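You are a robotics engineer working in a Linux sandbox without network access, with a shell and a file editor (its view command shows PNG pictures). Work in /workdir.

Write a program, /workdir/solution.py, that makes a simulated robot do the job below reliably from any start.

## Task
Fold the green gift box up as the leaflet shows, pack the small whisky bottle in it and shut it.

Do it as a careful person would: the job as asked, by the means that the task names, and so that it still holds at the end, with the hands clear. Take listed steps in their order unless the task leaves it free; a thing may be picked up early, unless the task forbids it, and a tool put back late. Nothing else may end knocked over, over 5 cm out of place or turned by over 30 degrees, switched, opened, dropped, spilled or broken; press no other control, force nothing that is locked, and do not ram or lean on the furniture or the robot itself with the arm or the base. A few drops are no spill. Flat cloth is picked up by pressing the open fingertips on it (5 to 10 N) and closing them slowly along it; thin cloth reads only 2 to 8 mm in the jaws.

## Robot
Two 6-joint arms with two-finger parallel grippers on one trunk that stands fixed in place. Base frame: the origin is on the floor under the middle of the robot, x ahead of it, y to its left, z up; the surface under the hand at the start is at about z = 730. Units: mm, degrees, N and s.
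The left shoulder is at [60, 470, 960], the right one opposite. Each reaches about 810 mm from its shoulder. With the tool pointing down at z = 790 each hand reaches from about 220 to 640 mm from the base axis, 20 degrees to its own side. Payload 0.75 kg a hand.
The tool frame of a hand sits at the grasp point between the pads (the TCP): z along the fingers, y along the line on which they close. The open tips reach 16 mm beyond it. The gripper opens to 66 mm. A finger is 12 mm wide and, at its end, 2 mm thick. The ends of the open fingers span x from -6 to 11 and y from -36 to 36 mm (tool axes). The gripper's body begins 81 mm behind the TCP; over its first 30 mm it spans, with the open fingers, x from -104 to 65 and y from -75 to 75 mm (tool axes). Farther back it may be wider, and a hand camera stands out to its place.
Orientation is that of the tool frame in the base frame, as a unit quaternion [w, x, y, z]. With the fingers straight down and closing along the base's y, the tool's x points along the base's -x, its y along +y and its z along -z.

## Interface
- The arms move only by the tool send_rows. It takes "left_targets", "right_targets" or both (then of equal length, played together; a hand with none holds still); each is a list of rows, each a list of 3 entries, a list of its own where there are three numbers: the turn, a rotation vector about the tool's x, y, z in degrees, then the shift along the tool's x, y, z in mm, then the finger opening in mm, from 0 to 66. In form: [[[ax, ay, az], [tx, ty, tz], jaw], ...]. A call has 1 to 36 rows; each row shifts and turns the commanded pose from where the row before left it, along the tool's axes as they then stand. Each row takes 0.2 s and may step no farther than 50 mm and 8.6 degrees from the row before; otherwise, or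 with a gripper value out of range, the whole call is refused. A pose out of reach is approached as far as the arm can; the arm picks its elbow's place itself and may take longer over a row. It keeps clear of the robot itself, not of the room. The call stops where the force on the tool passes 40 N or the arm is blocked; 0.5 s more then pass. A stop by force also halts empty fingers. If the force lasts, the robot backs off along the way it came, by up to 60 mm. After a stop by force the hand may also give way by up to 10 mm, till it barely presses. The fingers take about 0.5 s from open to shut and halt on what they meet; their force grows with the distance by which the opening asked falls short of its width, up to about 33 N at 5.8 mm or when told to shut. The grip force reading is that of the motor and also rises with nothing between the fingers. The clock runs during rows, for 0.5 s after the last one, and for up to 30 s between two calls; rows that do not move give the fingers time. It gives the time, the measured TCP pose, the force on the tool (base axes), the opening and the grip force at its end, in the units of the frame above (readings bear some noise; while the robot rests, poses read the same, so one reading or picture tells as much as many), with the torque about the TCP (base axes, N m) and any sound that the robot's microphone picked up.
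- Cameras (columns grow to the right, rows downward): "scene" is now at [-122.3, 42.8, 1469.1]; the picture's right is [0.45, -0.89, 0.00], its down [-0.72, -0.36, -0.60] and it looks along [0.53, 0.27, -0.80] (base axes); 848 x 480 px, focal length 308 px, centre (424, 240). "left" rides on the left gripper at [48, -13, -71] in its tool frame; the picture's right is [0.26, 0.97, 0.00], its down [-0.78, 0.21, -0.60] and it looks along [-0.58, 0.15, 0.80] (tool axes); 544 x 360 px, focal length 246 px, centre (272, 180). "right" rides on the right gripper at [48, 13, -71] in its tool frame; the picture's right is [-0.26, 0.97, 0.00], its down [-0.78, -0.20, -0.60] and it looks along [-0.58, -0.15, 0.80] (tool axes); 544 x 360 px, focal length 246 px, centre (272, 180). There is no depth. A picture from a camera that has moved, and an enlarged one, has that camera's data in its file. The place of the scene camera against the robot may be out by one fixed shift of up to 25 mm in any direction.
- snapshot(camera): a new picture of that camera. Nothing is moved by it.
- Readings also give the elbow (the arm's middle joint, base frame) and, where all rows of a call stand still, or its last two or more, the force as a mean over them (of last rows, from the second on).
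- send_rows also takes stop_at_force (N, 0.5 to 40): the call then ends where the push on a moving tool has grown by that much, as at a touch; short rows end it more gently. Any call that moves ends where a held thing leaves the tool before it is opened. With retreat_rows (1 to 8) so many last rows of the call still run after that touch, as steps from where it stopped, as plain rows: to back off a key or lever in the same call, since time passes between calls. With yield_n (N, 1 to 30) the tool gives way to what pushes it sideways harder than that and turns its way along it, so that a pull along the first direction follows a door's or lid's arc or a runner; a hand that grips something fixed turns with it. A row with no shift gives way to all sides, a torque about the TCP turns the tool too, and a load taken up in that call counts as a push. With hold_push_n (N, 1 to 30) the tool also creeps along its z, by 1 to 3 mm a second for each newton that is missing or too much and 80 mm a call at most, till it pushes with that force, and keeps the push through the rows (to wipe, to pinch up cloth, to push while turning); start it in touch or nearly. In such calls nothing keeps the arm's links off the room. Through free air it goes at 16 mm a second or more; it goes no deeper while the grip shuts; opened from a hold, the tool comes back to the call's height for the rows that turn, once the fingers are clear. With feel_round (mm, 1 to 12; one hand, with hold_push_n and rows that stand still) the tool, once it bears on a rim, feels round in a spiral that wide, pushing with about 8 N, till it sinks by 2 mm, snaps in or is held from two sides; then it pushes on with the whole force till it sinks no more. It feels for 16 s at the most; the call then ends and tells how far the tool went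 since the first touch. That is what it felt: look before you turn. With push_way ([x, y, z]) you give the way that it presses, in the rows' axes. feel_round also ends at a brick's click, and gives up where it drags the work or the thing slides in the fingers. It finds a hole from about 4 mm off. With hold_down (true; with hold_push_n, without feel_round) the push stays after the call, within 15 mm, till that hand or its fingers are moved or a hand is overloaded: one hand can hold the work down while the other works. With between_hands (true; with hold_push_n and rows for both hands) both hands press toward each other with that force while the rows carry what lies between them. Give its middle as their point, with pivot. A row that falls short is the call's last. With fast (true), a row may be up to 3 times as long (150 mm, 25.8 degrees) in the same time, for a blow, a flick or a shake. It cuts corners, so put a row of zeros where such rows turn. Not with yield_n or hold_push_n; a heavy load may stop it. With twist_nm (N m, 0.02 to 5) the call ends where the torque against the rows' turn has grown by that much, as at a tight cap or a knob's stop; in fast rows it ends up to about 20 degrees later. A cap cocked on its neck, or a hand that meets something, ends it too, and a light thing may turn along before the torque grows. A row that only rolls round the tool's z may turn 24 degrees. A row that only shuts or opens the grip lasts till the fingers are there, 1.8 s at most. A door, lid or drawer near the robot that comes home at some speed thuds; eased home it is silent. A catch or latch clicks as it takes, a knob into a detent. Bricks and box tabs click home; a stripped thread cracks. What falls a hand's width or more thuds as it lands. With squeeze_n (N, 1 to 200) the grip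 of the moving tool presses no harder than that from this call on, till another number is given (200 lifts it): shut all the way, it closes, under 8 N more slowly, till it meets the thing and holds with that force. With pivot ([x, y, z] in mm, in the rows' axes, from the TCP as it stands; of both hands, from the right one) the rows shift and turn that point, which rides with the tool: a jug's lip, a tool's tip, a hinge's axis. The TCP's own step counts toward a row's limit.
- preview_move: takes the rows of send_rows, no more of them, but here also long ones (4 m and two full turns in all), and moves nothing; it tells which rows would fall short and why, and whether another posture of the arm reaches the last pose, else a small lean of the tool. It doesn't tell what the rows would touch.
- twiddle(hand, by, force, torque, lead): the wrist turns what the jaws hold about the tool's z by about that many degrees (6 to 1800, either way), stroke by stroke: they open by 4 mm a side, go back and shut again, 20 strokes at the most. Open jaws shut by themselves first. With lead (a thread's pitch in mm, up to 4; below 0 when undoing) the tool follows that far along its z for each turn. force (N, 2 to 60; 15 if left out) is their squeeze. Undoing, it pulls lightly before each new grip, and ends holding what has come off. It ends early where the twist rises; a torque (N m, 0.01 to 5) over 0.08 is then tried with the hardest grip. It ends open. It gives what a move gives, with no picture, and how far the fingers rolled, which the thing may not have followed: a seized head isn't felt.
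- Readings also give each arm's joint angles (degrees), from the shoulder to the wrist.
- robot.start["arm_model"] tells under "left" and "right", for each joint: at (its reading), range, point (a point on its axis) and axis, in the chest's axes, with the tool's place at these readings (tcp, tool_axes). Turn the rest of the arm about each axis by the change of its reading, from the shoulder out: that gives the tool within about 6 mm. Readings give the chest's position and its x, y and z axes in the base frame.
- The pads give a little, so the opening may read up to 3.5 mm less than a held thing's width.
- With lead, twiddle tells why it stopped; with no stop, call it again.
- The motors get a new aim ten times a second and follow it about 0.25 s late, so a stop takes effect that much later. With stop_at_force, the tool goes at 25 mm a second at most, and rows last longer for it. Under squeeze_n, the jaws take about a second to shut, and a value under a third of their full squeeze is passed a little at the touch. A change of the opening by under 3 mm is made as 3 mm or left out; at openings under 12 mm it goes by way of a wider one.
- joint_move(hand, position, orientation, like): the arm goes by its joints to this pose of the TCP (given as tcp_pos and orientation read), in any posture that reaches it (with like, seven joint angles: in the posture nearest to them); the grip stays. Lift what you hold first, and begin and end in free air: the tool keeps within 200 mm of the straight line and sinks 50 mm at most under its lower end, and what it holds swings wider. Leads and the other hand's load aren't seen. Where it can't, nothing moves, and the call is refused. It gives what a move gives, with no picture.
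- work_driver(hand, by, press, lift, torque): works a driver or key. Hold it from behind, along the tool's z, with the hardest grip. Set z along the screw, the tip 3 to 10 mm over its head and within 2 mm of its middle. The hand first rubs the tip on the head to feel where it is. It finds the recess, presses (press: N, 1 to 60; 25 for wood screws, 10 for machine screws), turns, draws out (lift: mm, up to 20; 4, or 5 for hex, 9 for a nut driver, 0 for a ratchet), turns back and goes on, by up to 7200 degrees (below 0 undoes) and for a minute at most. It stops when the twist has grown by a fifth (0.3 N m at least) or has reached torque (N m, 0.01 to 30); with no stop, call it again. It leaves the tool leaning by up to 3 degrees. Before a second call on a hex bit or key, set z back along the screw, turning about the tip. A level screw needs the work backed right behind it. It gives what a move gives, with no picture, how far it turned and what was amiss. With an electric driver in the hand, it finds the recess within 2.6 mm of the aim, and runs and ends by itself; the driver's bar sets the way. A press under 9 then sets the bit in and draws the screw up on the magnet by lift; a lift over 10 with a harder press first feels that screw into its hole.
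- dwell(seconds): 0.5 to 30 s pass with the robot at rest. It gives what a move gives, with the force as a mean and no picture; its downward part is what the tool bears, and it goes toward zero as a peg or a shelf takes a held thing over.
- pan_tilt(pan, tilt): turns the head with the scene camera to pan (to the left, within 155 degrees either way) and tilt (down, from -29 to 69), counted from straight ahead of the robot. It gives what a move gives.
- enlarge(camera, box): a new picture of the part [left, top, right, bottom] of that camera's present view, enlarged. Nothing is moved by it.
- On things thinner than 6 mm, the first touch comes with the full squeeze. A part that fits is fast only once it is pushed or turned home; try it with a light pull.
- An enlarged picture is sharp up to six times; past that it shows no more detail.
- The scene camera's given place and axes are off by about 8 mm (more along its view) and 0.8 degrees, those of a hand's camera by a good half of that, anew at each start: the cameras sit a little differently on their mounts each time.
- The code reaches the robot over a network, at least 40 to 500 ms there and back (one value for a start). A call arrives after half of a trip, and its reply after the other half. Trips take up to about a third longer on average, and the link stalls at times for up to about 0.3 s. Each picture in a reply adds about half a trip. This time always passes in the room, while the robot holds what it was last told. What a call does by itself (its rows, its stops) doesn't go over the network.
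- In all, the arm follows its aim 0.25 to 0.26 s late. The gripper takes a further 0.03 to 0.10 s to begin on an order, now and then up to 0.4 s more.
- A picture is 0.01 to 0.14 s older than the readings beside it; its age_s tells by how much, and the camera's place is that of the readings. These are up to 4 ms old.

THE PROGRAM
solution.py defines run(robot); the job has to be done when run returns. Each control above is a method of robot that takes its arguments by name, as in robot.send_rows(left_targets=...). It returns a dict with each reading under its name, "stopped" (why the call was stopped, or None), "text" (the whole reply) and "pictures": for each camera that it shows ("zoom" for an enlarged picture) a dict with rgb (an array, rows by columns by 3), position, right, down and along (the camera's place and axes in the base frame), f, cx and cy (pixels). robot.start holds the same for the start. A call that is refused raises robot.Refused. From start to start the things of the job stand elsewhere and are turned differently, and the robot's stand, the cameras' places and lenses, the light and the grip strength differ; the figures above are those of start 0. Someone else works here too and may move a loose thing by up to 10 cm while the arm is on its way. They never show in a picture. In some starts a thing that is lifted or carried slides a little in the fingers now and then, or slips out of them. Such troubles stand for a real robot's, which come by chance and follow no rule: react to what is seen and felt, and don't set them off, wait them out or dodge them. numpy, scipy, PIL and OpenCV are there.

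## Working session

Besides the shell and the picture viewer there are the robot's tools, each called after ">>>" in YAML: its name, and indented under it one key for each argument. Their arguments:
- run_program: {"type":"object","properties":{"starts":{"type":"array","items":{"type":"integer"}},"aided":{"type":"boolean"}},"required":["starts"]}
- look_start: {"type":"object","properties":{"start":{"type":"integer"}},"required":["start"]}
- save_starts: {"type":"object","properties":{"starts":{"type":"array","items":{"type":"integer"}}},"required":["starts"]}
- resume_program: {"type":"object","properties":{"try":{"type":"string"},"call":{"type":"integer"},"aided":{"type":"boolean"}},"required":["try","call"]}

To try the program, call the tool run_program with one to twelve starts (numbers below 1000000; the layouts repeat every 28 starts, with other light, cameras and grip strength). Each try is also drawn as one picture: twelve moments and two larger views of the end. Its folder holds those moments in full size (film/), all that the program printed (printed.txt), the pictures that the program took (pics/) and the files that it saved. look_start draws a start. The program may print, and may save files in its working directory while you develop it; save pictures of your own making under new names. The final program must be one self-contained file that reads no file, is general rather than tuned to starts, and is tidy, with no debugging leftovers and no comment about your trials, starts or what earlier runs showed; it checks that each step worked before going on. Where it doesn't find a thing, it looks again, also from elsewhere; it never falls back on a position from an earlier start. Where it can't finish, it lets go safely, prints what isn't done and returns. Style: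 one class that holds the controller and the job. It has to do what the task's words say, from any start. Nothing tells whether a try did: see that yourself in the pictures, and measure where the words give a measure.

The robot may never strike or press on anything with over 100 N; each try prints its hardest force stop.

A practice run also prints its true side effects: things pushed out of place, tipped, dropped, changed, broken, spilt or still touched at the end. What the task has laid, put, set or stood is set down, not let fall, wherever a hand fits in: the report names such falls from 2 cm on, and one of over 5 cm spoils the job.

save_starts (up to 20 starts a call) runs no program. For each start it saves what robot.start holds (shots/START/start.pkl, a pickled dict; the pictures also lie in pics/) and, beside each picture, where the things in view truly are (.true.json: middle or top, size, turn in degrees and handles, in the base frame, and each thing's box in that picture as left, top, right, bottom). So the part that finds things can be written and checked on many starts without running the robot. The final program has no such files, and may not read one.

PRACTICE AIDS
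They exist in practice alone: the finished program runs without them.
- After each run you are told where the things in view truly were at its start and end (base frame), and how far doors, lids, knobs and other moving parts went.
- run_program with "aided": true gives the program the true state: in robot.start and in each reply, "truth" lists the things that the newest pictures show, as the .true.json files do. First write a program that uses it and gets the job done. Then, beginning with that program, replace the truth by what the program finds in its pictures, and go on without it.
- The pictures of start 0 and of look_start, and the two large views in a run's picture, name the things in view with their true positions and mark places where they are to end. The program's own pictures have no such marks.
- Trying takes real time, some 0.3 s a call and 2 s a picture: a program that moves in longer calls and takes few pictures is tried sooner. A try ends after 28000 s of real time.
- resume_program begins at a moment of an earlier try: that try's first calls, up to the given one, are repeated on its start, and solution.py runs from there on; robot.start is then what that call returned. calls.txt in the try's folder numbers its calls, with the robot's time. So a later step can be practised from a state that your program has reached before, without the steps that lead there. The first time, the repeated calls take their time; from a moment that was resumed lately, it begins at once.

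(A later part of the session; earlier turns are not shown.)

```bash
cd /workdir && cat src/00_head* src/05_vision*
```

```text
"""Folds the green roll-end gift box, lays the whisky bottle in it and shuts the lid.

Lengths are in mm, angles in degrees. The box frame has its origin in the middle of the box's floor at table height,
X along the long side, Y toward the lid and Z up. A hand's pose is that of the point between its fingertips.
"""
import re
from types import SimpleNamespace

import cv2
import numpy as np
from scipy.optimize import least_squares, minimize
from scipy.spatial.transform import Rotation

HANDS = ("left", "right")
SIDE = {"left": -1, "right": 1}                          # sign of a hand's own side along the box's X
UP = np.array([0., 0., 1.])
TABLE = 730.
CARD = 1.6
EASY_PLACE = (388., 12.)                                 # where both hands reach all round the box
TIP = 16.                                                # the fingertips reach this far beyond the TCP
HULL = np.array([(0, 0, 0), (-104, 0, -112), (65, 0, -85)] + [(x, y, -97) for x in (-32, 32) for y in (-75, 75)])
JOINTS = [0, 1, 3, 4, 5, 6]                              # entries of a joint reading that move
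FRICTION = np.array([.3, 1.4, .41, .12, .09, .3])        # degrees that a joint trails; the shoulder's lift per m of lever
SAG = np.array([0., 2.67, 1.23, 0., 1.6, 0.])            # degrees that a joint sags per m of the hand's lever
GIVE = np.array([.8, .216, .25, 3., 1.5, 5.])            # degrees that a joint yields per N m

# How far the readings may be out: an arm's six joints, its camera's place and turn, its base; the scene camera's.
ERROR_SPREAD = {**dict.fromkeys(HANDS, np.array([2, .5, .5, 4, 2.5, 2.5, 4, 4, 4, .4, .4, .4, 3, 3, 2])),
                "scene": np.array([16, 16, 16, .6, .6, .6])}
WOOD = np.array([-.2, .37])                              # usual log(green / red) and log(green / blue) of the table
EDGE_NOISE = 1.5                                         # pixels
BOTTLE_SEEN = .06                                        # least product of the whisky's and the cap's match
GRID = 3.
GROUND = np.stack(np.meshgrid(np.arange(150, 820, GRID), np.arange(-510, 511, GRID), [TABLE], indexing="ij"), -1)[:, :, 0]

# Rough outline of the flat blank.
OUTLINE = np.array([(0, -81), (11, -92), (100, -90), (124, -75), (124, -48), (167, -45), (167, 45), (124, 48), (124, 75),
                    (100, 90), (78, 94), (105, 135), (105, 175), (68, 190), (65, 216), (46, 228)])
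OUTLINE = np.float32([*OUTLINE, *OUTLINE[::-1] * [-1, 1]])

# Panels of the blank: the panel that each hangs on, the middle of its crease, and its outline when flat.
PANELS = {
    "floor": (None, (0, 0), [(80.8, -51), (80.8, 51)]),
    "front": ("floor", (0, -51), [(0, -81.4), (7.8, -84.6), (11, -92.4), (78.4, -92.4), (78.4, -51)]),
    "back": ("floor", (0, 51), [(78.4, 51), (78.4, 93)]),
    "lid": ("back", (0, 93), [(72.6, 93), (72.6, 192.3)]),
    "tuck": ("lid", (0, 192.3), [(67.8, 192.3), (67.8, 206), (65.5, 216), (57, 225.5), (46, 228.7)])}
PANELS = {name: (parent, crease, half + [(-x, y) for x, y in half[::-1] if x])
          for name, (parent, crease, half) in PANELS.items()}
PANELS.update({
    f"{hand} {name}": (parent.format(hand), (side * crease[0], crease[1]), [(side * x, y) for x, y in outline[::side]])
    for hand, side in SIDE.items() for name, (parent, crease, outline) in {
        "front ear": ("front", (78.4, -72.5), [(78.4, -91), (100.5, -89.5), (124.5, -75), (124.5, -56), (121, -52.5),
                                               (78.4, -52.5)]),
        "back ear": ("back", (78.4, 72.5), [(78.4, 52.5), (121, 52.5), (124.5, 56), (124.5, 75), (100.5, 89.5),
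                                            (78.4, 91)]),
        "outer": ("floor", (80.8, 0), [(80.8, -51), (122.8, -51), (122.8, 51), (80.8, 51)]),
        "top": ("{} outer", (122.8, 0), [(122.8, -48.5), (127.7, -48.2), (127.7, 48.2), (122.8, 48.5)]),
        "inner": ("{} top", (127.7, 0), [(127.7, -48.2), (167, -45.5), (167, 45.5), (127.7, 48.2)]),
        "wing": ("lid", (72.6, 142), [(72.6, 95), (81, 98), (90.5, 108), (105.3, 135.5), (105.3, 175.5),
                                      (72.6, 187)])}.items()})
CREASES = list(PANELS)[1:]
SQUARE = (80, 104)                                       # a crease that rests between these angles counts as folded
SWEEP = {"front": (0, 120), "back": (0, 120), "ear": (-60, 110), "outer": (0, 100), "top": (0, 100), "inner": (0, 100),
         "wing": (-20, 110), "lid": (-60, 95), "tuck": (-10, 110)}

# The whisky and the cap, as rings round the bottle's middle: x through its thickness, y across its width, z to the cap.
RING = np.array([(np.cos(a), np.sin(a)) for a in np.radians(np.arange(7.5, 360, 15))])
WHISKY = np.array([(*point, z) for z, half in ((-63, (12.5, 27)), (12, (12.5, 27)), (22, (12, 22)))
                   for point in np.sign(RING) * np.abs(RING) ** .55 * half])
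CAP = np.array([(*point, z) for z in (47.5, 66) for point in 12 * RING])


class Failed(Exception):
    """A step could not be done."""


def unit(v):
    v = np.asarray(v, float)
    return v / np.maximum(np.linalg.norm(v, axis=-1, keepdims=True), 1e-9)


def turn(vector):
    """Rotation matrix of a rotation vector in degrees."""
    return cv2.Rodrigues(np.radians(np.asarray(vector, float)))[0]


def turn_of(matrix):
    """Rotation vector in degrees of a rotation matrix."""
    return np.degrees(Rotation.from_matrix(matrix).as_rotvec())


def nearest_rotation(matrix):
    u, _, vt = np.linalg.svd(matrix)
    return u @ vt


def cross(a, b):
    return a[..., [1, 2, 0]] * b[..., [2, 0, 1]] - a[..., [2, 0, 1]] * b[..., [1, 2, 0]]


def lean(tilt, heading, roll=0.):
    """Tool axes with the fingers `tilt` off straight down toward `heading`; at roll 0 the hand camera is underneath."""
    return turn([0, 0, heading]) @ turn([0, 180 - tilt, 0]) @ turn([0, 0, roll])


DRAG = {hand: lean(25, 85 * side) for hand, side in SIDE.items()}      # tool axes for sliding the blank


def wrap(angle, period=360.):
    return (angle + period / 2) % period - period / 2


def fold(angles):
    """Turn and shift that take each panel from the flat blank to its place at these crease angles."""
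    places = {}
    for name, (parent, (x, y), _) in PANELS.items():
        rot, shift = places.get(parent, (np.eye(3), np.zeros(3)))
        if parent:
            crease, outward = np.array([x, y, CARD / 2]), np.array([np.sign(x), 0 if x else np.sign(y), 0])
            bend = turn(cross(outward, UP) * angles.get(name, 0.))
            rot, shift = rot @ bend, shift + rot @ (crease - bend @ crease)
        places[name] = rot, shift
    return places




# -------------------------------------------------------------------- pictures

def view_of(picture):
    """A picture's camera, and its colours taken against the table top's, which cancels the light and the colour cast."""
    red, green, blue = cv2.split(cv2.GaussianBlur(picture["rgb"].astype(np.float32), (0, 0), .8) + 4)
    chroma = np.log([green / red, green / blue])
    woody = (np.abs(chroma.T - WOOD).T < .18).all(axis=0) & (red > 70) & (red < 250)
    wood, light = (np.median(chroma[:, woody], axis=1), np.median(red[woody])) if woody.sum() > 999 else (WOOD, 150.)
    excess = green * np.float32(np.exp(-wood[0])) - red
    greener, yellower = (chroma.T - np.float32(wood)).T
    bright = np.maximum(red, green) / np.float32(light)
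    pale = np.clip((greener - yellower - .12) / .1, 0, 1) * (greener < .33) * (bright > .65)
    excess[red > 252] = greener[red > 252] = yellower[red > 252] = 0
    card = (greener > .3) & (yellower > -.2)
    warm = (greener < .15) & (yellower - greener > -.11) & (bright > .3) | (red > 220)
    return SimpleNamespace(
        position=np.array(picture["position"], float), axes=nearest_rotation(np.c_[picture["right"], picture["down"], picture["along"]]),
        focus=picture["f"], centre=np.array([picture["cx"], picture["cy"]]) - .5,
        greener=greener, yellower=yellower, bright=bright, excess=excess, vote=card.astype(np.float32) - warm,
        amber=np.clip((yellower - .15) / .25, 0, 1), pale=pale, red=np.clip((-greener - .25) / .3, 0, 1),
        seams=cv2.GaussianBlur(cv2.morphologyEx(np.clip(greener, 0, .5), cv2.MORPH_BLACKHAT, np.ones((9, 9))), (0, 0), 1.5))


def project(view, points):
    ahead = (points - view.position) @ view.axes
    return ahead[..., :2] / np.maximum(ahead[..., 2:], 5) * view.focus + view.centre


def sample(image, pixels):
    return cv2.remap(image, np.atleast_2d(pixels).reshape(len(pixels), -1, 2).astype(np.float32), None,
                     cv2.INTER_LINEAR).reshape(pixels.shape[:-1])


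def paint(shape, polygons):
    mask = np.zeros(shape, np.uint8)
    for polygon in polygons:
        cv2.fillPoly(mask, [np.round(np.clip(polygon, -9999, 9999) * 8).astype(np.int32)], 1, shift=3)
    return mask


def placed(state):
    """Turns and shifts of all panels for a state: x, y, yaw, rise, two tilts, and the angles of the CREASES."""
    rots, shifts = map(np.array, zip(*fold(dict(zip(CREASES, state[6:]))).values()))
    whole = turn([state[4], state[5], 0]) @ turn([0, 0, state[2]])
    return whole @ rots, shifts @ whole.T + [state[0], state[1], TABLE + state[3]]


def carry(places, panels, points):
    return np.einsum("nij,nj->ni", places[0][panels], points) + places[1][panels]


def faces(places):
    """Corners of all panels in the base frame."""
    return [np.c_[outline, np.full(len(outline), CARD / 2)] @ rot.T + shift
            for (_, _, outline), rot, shift in zip(PANELS.values(), *places)]


def border():
    """Points round all panels of the flat blank, with their panels and outward normals, and which lie on cut edges."""
    rows = []
    for number, (name, (parent, _, outline)) in enumerate(PANELS.items()):
        joined = [np.float32(other[2]) for key, other in PANELS.items() if key == parent or other[0] == name]
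        for a, b in zip(np.array(outline), np.roll(outline, -1, axis=0)):
            count, outward = int(np.linalg.norm(b - a) / 3), unit([b[1] - a[1], a[0] - b[0]])
            for point in np.linspace(a, b, count + 2)[1:-1] if count > 1 else []:
                cut = all(cv2.pointPolygonTest(other, tuple(point + outward / 2), False) < 0 for other in joined)
                rows.append((number, [*point, 0], [*outward, 0], cut))
    return map(np.array, zip(*rows))


RIM_PANEL, RIM, RIM_OUT, RIM_CUT = border()


def edge_marks(view, state, reach):
    """Points of the box's silhouette, and where green gives way to the table within `reach` pixels of each."""
    places = placed(state)
    inner_face = ((view.position - places[1]) * places[0][:, :, 2]).sum(axis=1) > 0
    points = RIM + np.outer(inner_face[RIM_PANEL] * CARD, UP)
    pixels, along, beyond = (project(view, carry(places, RIM_PANEL, points + step))
                             for step in (0, cross(RIM_OUT, UP), RIM_OUT))
    normals = unit((along - pixels)[:, ::-1] * [1, -1])
    normals *= np.sign(((beyond - pixels) * normals).sum(axis=1, keepdims=True))
    mask = paint(view.vote.shape, [project(view, face) for face in faces(places)])
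    outer = (sample(mask, pixels[:, None] + normals[:, None] * [[4], [7]]) == 0).all(axis=1)
    steps = np.arange(-reach - 7, reach + 8)
    lines = pixels[:, None] + normals[:, None] * steps[:, None]
    vote, excess = sample(view.vote, lines), sample(view.excess, lines)
    middle = np.arange(7, len(steps) - 7)
    half = (excess[:, middle - 2] + excess[:, middle + 3]) / 2
    falls = (excess[:, middle] > half) & (excess[:, middle + 1] <= half)
    falls &= (vote[:, middle - 2] + vote[:, middle - 4] > 1.4) & (vote[:, middle + 5] + vote[:, middle + 7] < -1.4)
    found = steps[middle] + (excess[:, middle] - half) / np.maximum(excess[:, middle] - excess[:, middle + 1], 1e-3)
    found = np.where(falls, found, 999.)
    found = found[np.arange(len(found)), np.abs(found).argmin(axis=1)]
    keep = outer & (found < 999)
    return RIM_PANEL[keep], points[keep], (pixels + normals * found[:, None])[keep], normals[keep]


def fit(views, state, spread, reaches=(16, 10, 6, 3, 3)):
    """Draws a state onto the box's silhouettes. Gives it with its covariance and the number of edge points that agree."""
    free, prior, state = np.flatnonzero(spread), state, state.copy()
    for reach in reaches:
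        marks = [edge_marks(view, state, reach) for view in views]

        def misfit(trial):
            places = placed(trial)
            return np.concatenate([((project(view, carry(places, panels, points)) - pixels) * normals).sum(axis=1)
                                   for view, (panels, points, pixels, normals) in zip(views, marks)])

        left = begin = misfit(state)
        slopes = np.array([misfit(state + .1 * step) - begin for step in np.eye(len(state))[free]]).T * 10
        for scale in np.geomspace(reach, reach / 4, 6):
            weighted = slopes.T / (1 + (left / scale) ** 2) ** 2 / EDGE_NOISE ** 2
            covariance = np.linalg.inv(weighted @ slopes + np.diag(spread[free] ** -2.))
            step = covariance @ ((prior - state)[free] / spread[free] ** 2 - weighted @ begin)
            left = begin + slopes @ step
        state[free] += step
    return state, covariance, int((np.abs(left) < 1.2).sum())


def search(view, state, yaws):
    """Finds the box anywhere on the table, turned by one of the yaws, by matching its shape to what is green."""
    ground = sample(view.vote, project(view, GROUND))
    best = -np.inf, state
    for yaw in yaws:
        trial = np.r_[state[:2], yaw, state[3:]]
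        shadows = [view.position + (face - view.position) * (TABLE - view.position[2]) / (face[:, 2:] - view.position[2])
                   for face in faces(placed(trial))]
        shape = paint((201, 201), [(shadow[:, 1::-1] - state[1::-1]) / GRID + 100 for shadow in shadows])
        match = cv2.filter2D(ground, -1, shape.astype(np.float32), borderType=cv2.BORDER_CONSTANT)
        trial[:2] = GROUND.reshape(-1, 3)[match.argmax(), :2]
        best = max(best, (match.max(), trial), key=lambda entry: entry[0])
    return best[1]


def likeness(view, state):
    """How well a state covers what is green, and has its brown cut edges on the seams that cross the green."""
    places = placed(state)
    cover = paint(view.vote[::2, ::2].shape, [project(view, face) / 2 for face in faces(places)])
    points = carry(places, RIM_PANEL, RIM + CARD / 2 * UP)
    outward = carry(places, RIM_PANEL, RIM + CARD / 2 * UP + RIM_OUT) - points
    shown = RIM_CUT & ((unit(view.position - points) * outward).sum(axis=1) > .1)
    pixel = np.linalg.norm(view.position - places[1][0]) / view.focus
    return view.vote[::2, ::2][cover > 0].sum() * (2 * pixel) ** 2 + 60 * sample(view.seams, project(view, points[shown])).sum()


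def scan(views, state, ranges):
    """Tries crease after crease through its range of angles and keeps the likeliest."""
    state = state.copy()
    for name, (low, high) in ranges.items():
        index, angles = 6 + CREASES.index(name), np.arange(low, high + 1, 2.5)
        scores = [sum(likeness(view, np.r_[state[:index], angle, state[index + 1:]]) for view in views) for angle in angles]
        state[index] = angles[np.argmax(scores)]
    return state


def bottle_parts(pose):
    """Whisky and cap in the base frame for a pose: the middle, a heading, and a tilt that is 0 standing and 90 lying."""
    rot = turn([0, 0, pose[3]]) @ turn([0, pose[4], 0])
    return WHISKY @ rot.T + pose[:3], CAP @ rot.T + pose[:3]


def bottle_match(views, pose):
    """For body and cap: how much more of its colour lies within its outline than round it, from -1 to 1.

    The body is amber, or amber and pale where its label faces the camera."""
    scales, weights = np.array([(.3, .6, .8, .92, 1.08, 1.2, 1.5), (.15, .15, .3, .4, -.45, -.3, -.25)])
    match = np.zeros(2)
    for view in views:
        rings = []
        for points in bottle_parts(pose):
            hull = cv2.convexHull(np.float32(project(view, points)))[:, 0] @ [1, 1j]
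            run = np.cumsum(np.abs(hull - np.roll(hull, 1)))
            rim = np.interp(np.arange(80) / 80 * run[-1], run, hull, period=run[-1])
            grown = rim.mean() + np.outer(scales, rim - rim.mean())
            rings.append(np.dstack([grown.real, grown.imag]))
        amber, pale, red = (sample(image, ring).mean(axis=1) @ weights
                            for image, ring in ((view.amber, rings[0]), (view.pale, rings[0]), (view.red, rings[1])))
        match += amber + np.clip(pale, 0, 4 * max(amber, 0)), red
    return match / len(views)


def fit_bottle(views, pose):
    """Draws a pose onto the bottle, at its height and tilt. Gives how well whisky and cap then match, and the pose."""
    def moved(by):
        return pose + [by[0], by[1], 0, by[2], 0]

    best = minimize(lambda by: -bottle_match(views, moved(by)) @ [2, 1], np.zeros(3), method="Nelder-Mead",
                    options={"initial_simplex": np.r_[np.zeros((1, 3)), np.diag([5, 5, 10])], "xatol": .2, "fatol": 1e-3}).x
    return bottle_match(views, moved(best)).clip(0).prod(), moved(best)


def search_bottle(views):
    """Tries the bottle, standing and lying, with its cap on every small red spot. Gives the best pose, or None."""
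    poses = []
    for view in views:
        size = 8 * view.focus / np.linalg.norm(view.position - [430, 150, TABLE + 70])
        spots = cv2.GaussianBlur(view.red, (0, 0), size * .7) - cv2.GaussianBlur(view.red, (0, 0), size * 2)
        spots[spots < cv2.dilate(spots, np.ones((15, 15)))] = 0
        for row, column in sorted(np.argwhere(spots > .08), key=lambda spot: -spots[tuple(spot)])[:40]:
            ray = view.axes @ np.r_[([column, row] - view.centre) / view.focus, 1]
            for tilt, height, headings in (0, 123, range(0, 180, 20)), (90, 15, range(0, 360, 15)):
                cap = view.position + ray * (TABLE + height - view.position[2]) / ray[2]
                if 200 < cap[0] < 700 and abs(cap[1]) < 450:
                    poses += [np.r_[cap + 57 * lean(-tilt, heading)[:, 2], heading, tilt] for heading in headings]
    poses.sort(key=lambda pose: -bottle_match(views, pose).clip(0).prod())
    match, pose = max((fit_bottle(views, pose) for pose in poses[:6]), key=lambda entry: entry[0], default=(0, None))
    return pose if match > BOTTLE_SEEN else None


def work_spot(view, bottle):
    """Place for the box at which the blank, the hands beside it and the bottle laid by are clear of all other things."""
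    clear = (np.hypot(view.greener, view.yellower) < .2) | (view.vote > 0) & (view.greener < .8)
    clear = np.maximum(clear, cv2.dilate(paint(clear.shape, [cv2.convexHull(np.float32(project(view, part)))
                                                             for part in bottle_parts(bottle)]), np.ones((9, 9))))
    blocked = cv2.morphologyEx(1 - sample(np.float32(clear), project(view, GROUND)), cv2.MORPH_OPEN, np.ones((4, 4)))
    room = np.array([(-108, -140), (-40, -338), (100, -338), (240, -80), (240, 90), (205, 310), (-40, 330), (-108, 140)])
    cost = cv2.filter2D(blocked, -1, np.float32(paint((231, 231), [room[:, ::-1] / GRID + 115])), borderType=cv2.BORDER_REPLICATE)
    x, y = GROUND[..., 0], GROUND[..., 1]
    cost = np.where((x > 356) & (x < 406) & (y > -40) & (y < 70), cost + .02 * (x - EASY_PLACE[0]) ** 2 + .005 * (y - EASY_PLACE[1]) ** 2, np.inf)
    return GROUND.reshape(-1, 3)[cost.argmin(), :2]
```

```bash
cd /workdir && cat src/10_motion* src/20_looks*
```

```text
class GiftBoxJob:
    """Controller for the two arms and the steps of the job."""

    def __init__(self, robot):
        self.robot = robot
        self.now = dict(robot.start)
        self.arm = {hand: self.new_arm(hand, robot.start["arm_model"][hand]) for hand in HANDS}
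        for hand, arm in self.arm.items():
            arm.sent = self.reading(hand)
            arm.q = self.joints(hand)
            arm.goal = self.pose(hand)
            view, (tip, tool) = view_of(robot.start["pictures"][hand]), arm.sent
            arm.lens = (view.position - tip) @ tool, tool.T @ view.axes
        self.errors = {source: np.zeros(len(spread)) for source, spread in ERROR_SPREAD.items()}
        self.sightings = []
        self.box = self.bottle = self.place = self.overview = self.seen = None
        self.crease = dict.fromkeys(CREASES, 0.)
        self.clicks, self.latched, self.packed = 0, set(), False

    # ---------------------------------------------------------------- kinematics

    def new_arm(self, hand, model):
        chest = np.array(self.now["chest position"], float)
        axes = nearest_rotation(np.array(model["tool_axes"]).T)
        return SimpleNamespace(
            zero=np.array(model["at"])[JOINTS], limits=np.array(model["range"])[JOINTS],
            points=np.array(model["point"])[JOINTS] + chest, axes=unit(np.array(model["axis"])[JOINTS]),
            tip=np.array(model["tcp"]) + chest + TIP * axes[:, 2], tool=axes,
            offset=np.zeros(6), shift=np.zeros(3), way=np.zeros(6), doubt=2.,
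            jaw=float(self.now[hand + "_grip_width"]), push=np.zeros(3))

    def chain(self, hand, q):
        """Fingertip, tool axes, and the joints' points and axes at the joint angles q."""
        arm = self.arm[hand]
        rot, shift, points, axes = np.eye(3), np.zeros(3), np.empty((6, 3)), np.empty((6, 3))
        for j in range(6):
            points[j], axes[j] = rot @ arm.points[j] + shift, rot @ arm.axes[j]
            rot = rot @ turn(arm.axes[j] * (q[j] - arm.zero[j]))
            shift = points[j] - rot @ arm.points[j]
        return rot @ arm.tip + shift, rot @ arm.tool, points, axes

    def solve(self, hand, position, axes, q):
        """Joint angles near q that reach a pose, and the miss in mm."""
        low, high = self.arm[hand].limits.T
        for _ in range(50):
            tip, tool, points, spins = self.chain(hand, q)
            miss = np.r_[position - tip, 200 * cv2.Rodrigues(axes @ tool.T)[0].ravel()]
            if np.abs(miss).max() < .03:
                break
            jacobian = np.c_[cross(spins, tip - points), 200 * spins].T
            step = np.degrees(np.linalg.solve(jacobian.T @ jacobian + 16 * np.eye(6), jacobian.T @ miss))
            q = np.clip(q + step / max(1, np.abs(step).max() / 20), low, high)
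        return q, np.abs(miss).max()

    def posture(self, hand, position, axes):
        """Joint angles that reach a pose with the elbow up and the wrist bent forward, or None."""
        arm, side = self.arm[hand], SIDE[hand]
        wrist = position - 216 * axes[:, 2] - arm.points[1]
        bend = np.degrees(np.arccos(min(np.linalg.norm(wrist) / 606, .98)))
        sink = np.degrees(np.arctan2(-wrist[2], np.hypot(*wrist[:2])))
        q = np.array([side * np.degrees(np.arctan2(wrist[1], wrist[0])), 78.8 + sink - bend, 11.2 + 2 * bend, 0, 0, 0])
        along = axes[:, 2] @ self.chain(hand, q)[1]
        q[3:5] = np.degrees([side * np.arctan2(along[1], along[0]), np.arccos(np.clip(along[2], -1, 1))])
        q[5] = side * turn_of(self.chain(hand, q)[1].T @ axes)[2]
        q, miss = self.solve(hand, position, axes, np.clip(q, *arm.limits.T))
        return q if miss < 1 and (np.abs(q[[3, 5]]) < 172).all() else None

    def roomy(self, hand, position, axes):
        """Whether a pose can be reached with some play left in every joint."""
        q, arm = self.posture(hand, position, axes), self.arm[hand]
        return (q is not None and (q > arm.limits[:, 0] + 3).all() and (q < arm.limits[:, 1] - 3).all() and abs(q[4]) > 12
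                and np.linalg.norm(position - 216 * axes[:, 2] - arm.points[1]) < 588)

    def within_reach(self, hand, position, axes):
        """The position, drawn toward the middle of the hand's range as far as is needed; None if that does not help."""
        places = np.linspace(position, [370, -150 * SIDE[hand], position[2]], 11)
        return next((place for place in places if place[0] > 300 and self.roomy(hand, place, axes)), None)

    def reading(self, hand):
        """Fingertip pose as the motors tell it."""
        w, x, y, z = self.now[hand + "_orientation"]
        axes = Rotation.from_quat([x, y, z, w]).as_matrix()
        return np.array(self.now[hand + "_tcp_pos"]) + TIP * axes[:, 2], axes

    def joints(self, hand):
        return self.solve(hand, *self.reading(hand), np.array(self.now[hand + "_joint angles"])[JOINTS])[0]

    def pose(self, hand):
        """Fingertip pose with the arm's errors taken into account."""
        tip, tool = self.chain(hand, self.joints(hand) + self.arm[hand].offset)[:2]
        return tip + self.arm[hand].shift, tool

    # ---------------------------------------------------------------- motion

    def call(self, control, **arguments):
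        reply = getattr(self.robot, control)(**arguments)
        self.now.update(reply)
        self.clicks += bool(re.search(r"heard:.*click", reply["text"]))
        return reply

    def command(self, hand, q, push=np.zeros(3)):
        """Pose to command for the joint angles q: it leads each joint by its friction, its sag and the push asked for."""
        arm = self.arm[hand]
        tip, tool, points, spins = self.chain(hand, q)
        levers = cross(spins, tip - 100 * tool[:, 2] - points)[:, 2] / 1000
        lead = arm.way * FRICTION * [1, abs(levers[1]), 1, 1, 1, 1] + SAG * levers
        lead += GIVE * (cross(spins, tip - points) @ push) / 1000
        return self.chain(hand, np.clip(q + lead, *(arm.limits + [.3, -.3]).T))[:2]

    def learn(self, hand):
        """The robot does not tell the pose that it was last commanded; where a free hand has come to rest shows it."""
        arm = self.arm[hand]
        (sent, sent_axes), (seen, seen_axes) = arm.sent, self.command(hand, self.joints(hand))
        gain = arm.doubt / (arm.doubt + 1) * min(1, (2 + 5 * arm.doubt) / np.linalg.norm(seen - sent + 1e-6))
        arm.sent = sent + gain * (seen - sent), turn(gain * turn_of(seen_axes @ sent_axes.T)) @ sent_axes
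        arm.doubt = (1 - gain) * arm.doubt + .08

    def row(self, hand, position, axes, jaw, push):
        """Rows that bring a hand to a pose."""
        arm = self.arm[hand]
        q, miss = self.solve(hand, position - arm.shift, axes, arm.q + arm.offset)
        if miss > 5:
            raise Failed(f"the {hand} hand cannot reach {np.round(position)}")
        q = q - arm.offset
        moves = np.abs(q - arm.q) > .04
        arm.way = np.where(moves, np.sign(q - arm.q), arm.way)
        arm.q = np.where(moves, q, arm.q)
        (aim, aim_axes), (sent, sent_axes) = self.command(hand, q, push), arm.sent
        shift = aim - TIP * aim_axes[:, 2] - (sent - TIP * sent_axes[:, 2])
        spin = turn_of(sent_axes.T @ aim_axes)
        count = int(max(np.linalg.norm(shift) // 49.5, np.linalg.norm(spin) // 8.5)) + 1
        arm.sent, arm.goal, arm.jaw, arm.push = (aim, aim_axes), (position, axes), jaw, push
        return [[(spin / count).tolist(), ((sent_axes @ turn(spin * k / count)).T @ shift / count).tolist(), float(jaw)]
                for k in range(count)]

    def rows(self, paths):
        """Rows of equal number for the hands' paths, and for each row the number of its path entry."""
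        rows, entries = {hand: [] for hand in paths}, []
        before = {hand: SimpleNamespace(**vars(self.arm[hand])) for hand in paths}
        for k in range(max(map(len, paths.values()))):
            for hand, path in paths.items():
                try:
                    rows[hand] += self.row(hand, *path[k]) if k < len(path) else []
                except Failed:
                    self.arm.update(before)
                    raise
            entries += [k] * (max(map(len, rows.values())) - len(entries))
            for hand, own in rows.items():
                own += [[[0, 0, 0], [0, 0, 0], self.arm[hand].jaw]] * (len(entries) - len(own))
        return rows, entries

    def play(self, paths, free=True, carrying=False, **options):
        """Runs lists of (position, axes, jaw, push), one entry a row, for one hand or for both together.

        A `free` hand ends touching nothing."""
        for hand in paths:
            if not self.arm[hand].push.any():
                self.arm[hand].q = self.joints(hand)
        rows, entries = self.rows(paths)
        for k in range(0, len(entries), 36):
            targets = {hand + "_targets": own[k:k + 36] for hand, own in rows.items()}
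            stopped = self.call("send_rows", **targets, **options)["stopped"]
            if stopped:
                for hand in paths:
                    arm = self.arm[hand]
                    arm.sent, arm.goal, arm.push, arm.doubt = self.reading(hand), self.pose(hand), np.zeros(3), 9.
                number = re.search(r"row (\d+)", stopped)
                if carrying or not number or "left the tool" not in stopped:
                    raise Failed(stopped)
                rest = entries[min(k + int(number[1]), len(entries) - 1)]      # card has snapped out of a pinch: go on
                return self.play({hand: path[rest:] or path[-1:] for hand, path in paths.items()}, False, **options)
        for hand in paths:
            if free and not carrying and not self.arm[hand].push.any():
                self.learn(hand)

    def line(self, start, position=None, axes=None, jaw=None, push=None, speed=25., spin=6., ease=True):
        """Path from a path entry (or a hand's present goal) to a pose, at `speed` mm and `spin` degrees a row."""
        if isinstance(start, str):
            arm = self.arm[start]
            start = (*arm.goal, arm.jaw, arm.push)
        old, old_axes, old_jaw, old_push = start
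        new = old if position is None else np.asarray(position, float)
        rotation = np.zeros(3) if axes is None else turn_of(old_axes.T @ axes)
        push = np.zeros(3) if push is None else np.asarray(push, float)
        rows = max(np.linalg.norm(new - old) / speed, np.linalg.norm(rotation) / spin,
                   np.linalg.norm(push - old_push) / 4, 1)
        parts = np.linspace(0, 1, int(np.ceil(rows)) + 1)[1:]
        if ease and np.linalg.norm(new - old) * parts[0] > 6:
            parts = np.r_[parts[:-1], 1 - .45 * parts[0], 1 - .15 * parts[0], 1]
        return [(old + f * (new - old), old_axes @ turn(f * rotation), old_jaw if jaw is None else jaw,
                 old_push + f * (push - old_push)) for f in parts]

    def swing(self, hand, position, axes, jaw=None):
        """Path through free air along which the joints turn evenly, so that the wrist never meets its stops."""
        arm = self.arm[hand]
        begin, end = self.joints(hand) + arm.offset, self.posture(hand, position, axes)
        if end is None:
            raise Failed(f"the {hand} hand cannot reach {np.round(position)}")
        count = int(max(np.abs(end - begin).max() / 7, np.linalg.norm(position - arm.goal[0]) / 35)) + 1
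        parts = np.r_[np.arange(1, count) / count, 1 - .45 / count, 1 - .15 / count, 1]
        path, first, last = [], arm.goal[0][2] + (HULL @ arm.goal[1][2]).min(), position[2] + (HULL @ axes[2]).min()
        for f in parts:
            tip, tool = self.chain(hand, begin + f * (end - begin))[:2]
            tip[2] = max(tip[2], first + f * (last - first) - (HULL @ tool[2]).min())
            path.append((tip, tool, arm.jaw if jaw is None else jaw, np.zeros(3)))
        return path

    def route(self, hand, *legs):
        """Path through several legs, each a dict of the arguments of line()."""
        path = []
        for k, leg in enumerate(legs):
            path += self.line(path[-1] if path else hand, **{"ease": k == len(legs) - 1, **leg})
        return path

    def go(self, hand, position=None, axes=None, jaw=None, free=True, **how):
        self.play({hand: self.line(hand, position, axes, jaw, **how)}, free)

    def miss(self, hand):
        return self.pose(hand)[0] - self.arm[hand].goal[0]

    def effort(self, hand):
        """Force with which a hand bears on what it touches, from the push asked for and from how far it falls short."""
        arm = self.arm[hand]
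        tip, _, points, spins = self.chain(hand, arm.q + arm.offset)
        levers = cross(spins, tip - points)
        return arm.push - np.linalg.solve(levers.T * np.radians(GIVE) @ levers / 1000, self.miss(hand))

    def settle(self, *hands, within=1.2):
        """Corrects free hands until they stand on their goals."""
        for _ in range(4):
            off = [hand for hand in hands if np.linalg.norm(self.miss(hand)) > within]
            if not off:
                return
            self.play({hand: self.line(hand) for hand in off})

    # ---------------------------------------------------------------- box frame

    def at(self, x, y, z):
        """Point of the box frame in the base frame."""
        return self.way(x, y, z) + [self.box[0], self.box[1], TABLE]

    def local(self, point):
        return (np.asarray(point) - self.at(0, 0, 0)) @ turn([0, 0, self.box[2]])

    def way(self, x, y, z):
        """Direction of the box frame in the base frame."""
        return turn([0, 0, self.box[2]]) @ [x, y, z]

    def spot(self, panel, x, y, out, angles):
        """Base-frame place of the flat blank's point (x, y), `out` mm off the panel's outer face, at these angles."""
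        rot, shift = fold(angles)[panel]
        return self.at(*(rot @ [x, y, -out] + shift))

    def aimed(self, tilt, heading, roll=0.):
        """lean() with the heading counted from the box's X."""
        return lean(tilt, heading + self.box[2], roll)

    # ---------------------------------------------------------------- cameras

    def camera(self, source, told, errors):
        """True place and axes of a camera, from what it tells (for a hand: the joint angles) and from its errors."""
        if source == "scene":
            return told[0] + errors[:3], turn(errors[3:]) @ told[1]
        tip, tool = self.chain(source, told + errors[:6])[:2]
        place, axes = self.arm[source].lens
        return tip + tool @ (place + errors[6:9]) + errors[12:], tool @ turn(errors[9:12]) @ axes

    def corrected(self, source, picture):
        view = view_of(picture)
        view.source, view.told = source, (view.position, view.axes)
        if source != "scene":
            place, axes = self.arm[source].lens
            tool = view.axes @ axes.T
            view.told = self.solve(source, view.position - tool @ place, tool, self.joints(source))[0]
        view.position, view.axes = self.camera(source, view.told, self.errors[source])
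        return view

    def sighting(self, view):
        """Pose of the flat blank as one picture has it, with its weight, or None."""
        state = search(view, self.state(), self.box[2] + np.arange(-9, 10, 3))
        state, covariance, agreeing = fit([view], state, np.r_[30, 30, 10, 30, 6, 6, np.zeros(len(CREASES))], (20, 14, 9, 5, 3, 3))
        if agreeing < 90:
            return None
        rot, shift = (part[0] for part in placed(state))
        order = np.ix_(*[[0, 1, 3, 4, 5, 2]] * 2)
        return SimpleNamespace(
            source=view.source, told=view.told, rot=view.axes.T @ rot, shift=(shift - view.position) @ view.axes, agreeing=agreeing,
            weight=np.linalg.inv(np.linalg.cholesky(covariance[order] + np.diag([.3, .3, .3, .08, .08, .08]) ** 2)))

    def adjust(self):
        """Finds the errors of arms and cameras that make all sightings agree; each batch saw the blank in one place."""
        spread = np.concatenate([*ERROR_SPREAD.values()])

        def split(values):
            return dict(zip(ERROR_SPREAD, np.split(values[:len(spread)], [15, 30]))), values[len(spread):].reshape(-1, 3)

        def misfit(values):
            errors, poses = split(values)
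            parts = [values[:len(spread)] / spread]
            for (_, batch), (x, y, yaw) in zip(self.sightings, poses):
                for seen in batch:
                    position, axes = self.camera(seen.source, seen.told, errors[seen.source])
                    tilt = np.degrees(cv2.Rodrigues(axes @ seen.rot @ turn([0, 0, -yaw]))[0].ravel())
                    parts.append(seen.weight @ np.r_[position + axes @ seen.shift - [x, y, TABLE], tilt])
            return np.concatenate(parts)

        begin = np.concatenate([*self.errors.values()] + [pose for pose, _ in self.sightings])
        result = least_squares(misfit, least_squares(misfit, begin, max_nfev=5).x, loss="cauchy", f_scale=3., max_nfev=12)
        self.errors, poses = split(result.x)
        self.box = poses[-1]
        for hand, arm in self.arm.items():
            arm.offset, arm.shift = self.errors[hand][:6], self.errors[hand][12:]
            arm.goal = self.pose(hand)
        return result

    def state(self):
        return np.r_[self.box, 0, 0, 0, [self.crease[name] for name in CREASES]]

    def look(self, source, middle=None, width=232):
        """New picture of a camera; that of the scene camera is enlarged round a point, if one is given."""
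        if middle is None:
            return self.corrected(source, self.call("snapshot", camera=source)["pictures"][source])
        size = np.array([width, width * 480 // 848])
        corner = np.clip(project(self.overview, middle) - size / 2, 0, [848, 480] - size).astype(int)
        box = [*corner.tolist(), *(corner + size).tolist()]
        return self.corrected(source, self.call("enlarge", camera=source, box=box)["pictures"]["zoom"])

    def look_at_box(self):
        corners = np.concatenate(faces(placed(self.state())))
        return self.look("scene", (corners.min(axis=0) + corners.max(axis=0)) / 2)

    def locate(self, ranges=None, hands=()):
        """Finds where the box stands, and the angles of the creases that `ranges` names; gives how far it has moved."""
        ranges, before = ranges or {}, self.box
        spread = np.r_[12, 12, 6, 0, 0, 0, [8. if name in ranges else 1. for name in CREASES]]
        for attempt in range(3):
            if attempt == 2 or before is None:
                self.overview = self.look("scene")
                self.box = np.array([400., 0., 0.]) if self.box is None else self.box
                self.box = search(self.overview, self.state(), range(-180, 180, 6))[:3]
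            views = [self.look_at_box()] + [self.look(hand) for hand in (HANDS if attempt else hands)]
            near = fit(views, self.state(), spread)[0]
            anywhere = fit(views, search(views[0], self.state(), self.box[2] + np.arange(-30, 31, 5)), spread)[0]
            state = anywhere if likeness(views[0], anywhere) > likeness(views[0], near) + 400 else near
            state = scan(views, scan(views, state, ranges), ranges)
            state, covariance, agreeing = fit(views, state, np.r_[spread[:6], np.sqrt(spread[6:])], (8, 5, 3, 3))
            moved = np.linalg.norm(state[:2] - self.box[:2])
            self.box, self.seen = state[:3], views[0]
            if agreeing > 90 and np.diag(covariance)[:3].max() < 1.5 and moved < 40:
                self.crease.update({name: state[6 + CREASES.index(name)] for name in ranges})
                return 0. if before is None else np.linalg.norm((self.box - before)[:2]) + 2 * abs(wrap(self.box[2] - before[2]))
        self.box = before
        raise Failed("the box is not to be seen")

    def check_still(self):
        """Fails if the box no longer stands where it was last found."""
        view = self.look_at_box()
        found = search(view, self.state(), self.box[2] + np.arange(-40, 41, 8))
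        if likeness(view, found) > likeness(view, self.state()) + 2000:
            raise Failed("the box has been moved")

    def find_bottle(self):
        """Finds the bottle and makes sure of it from above, with the left hand's camera and the scene camera together."""
        axes = lean(0, -90)
        for source in "scene", "scene", "left", "right":
            guess = search_bottle([self.look(source)])
            for _ in range(3):
                if guess is None:
                    break
                above = self.within_reach("left", np.r_[guess[:2], TABLE + 195] + 45 * axes[:, 0], axes)
                self.play({"left": self.swing("left", above, axes, 66.)})
                self.bottle = search_bottle([self.look("scene", guess[:3], 170), self.look("left")])
                if self.bottle is not None and np.linalg.norm((self.bottle - guess)[:2]) < 25:
                    return
                guess = self.bottle
            self.stand_aside(*HANDS)
        raise Failed("the bottle is not to be seen")

    def stand_aside(self, *hands):
        self.play({hand: self.swing(hand, np.array([330., -390. * SIDE[hand], TABLE + 290]), lean(5, 30 * SIDE[hand]), 66.)
                   for hand in hands})

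    def calibrate(self, height):
        """Has every camera look at the flat blank, the hands from several sides, and works out the errors of the readings."""
        for _ in range(3):
            batch = [self.sighting(self.seen)]
            for hand, side in SIDE.items():
                for tilt, heading, roll in ((38, 120, 180), (40, 120, 90), (30, 0, 135), (38, 30, -90), (20, 0, 45)):
                    axes = lean(tilt, heading * side, roll * side)
                    sight = axes @ turn([0, -20, 0]) @ UP
                    tip = self.at(0, 42, 0) - axes @ self.arm[hand].lens[0]
                    tip += sight * (TABLE + height - tip[2]) / sight[2]
                    position = self.within_reach(hand, tip, axes)
                    if position is not None:
                        self.play({hand: self.swing(hand, position, axes, 66.)})
                        batch.append(self.sighting(self.look(hand)))
                self.stand_aside(hand)
            batch = [seen for seen in batch if seen]
            if self.locate() < 1.5 and all(sum(seen.source == hand for seen in batch) > 2 for hand in HANDS):
                self.sightings.append((self.box, batch))
                self.adjust()
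                self.overview = self.look("scene")
                return
        raise Failed("the hands' cameras do not see the blank lie still")
```

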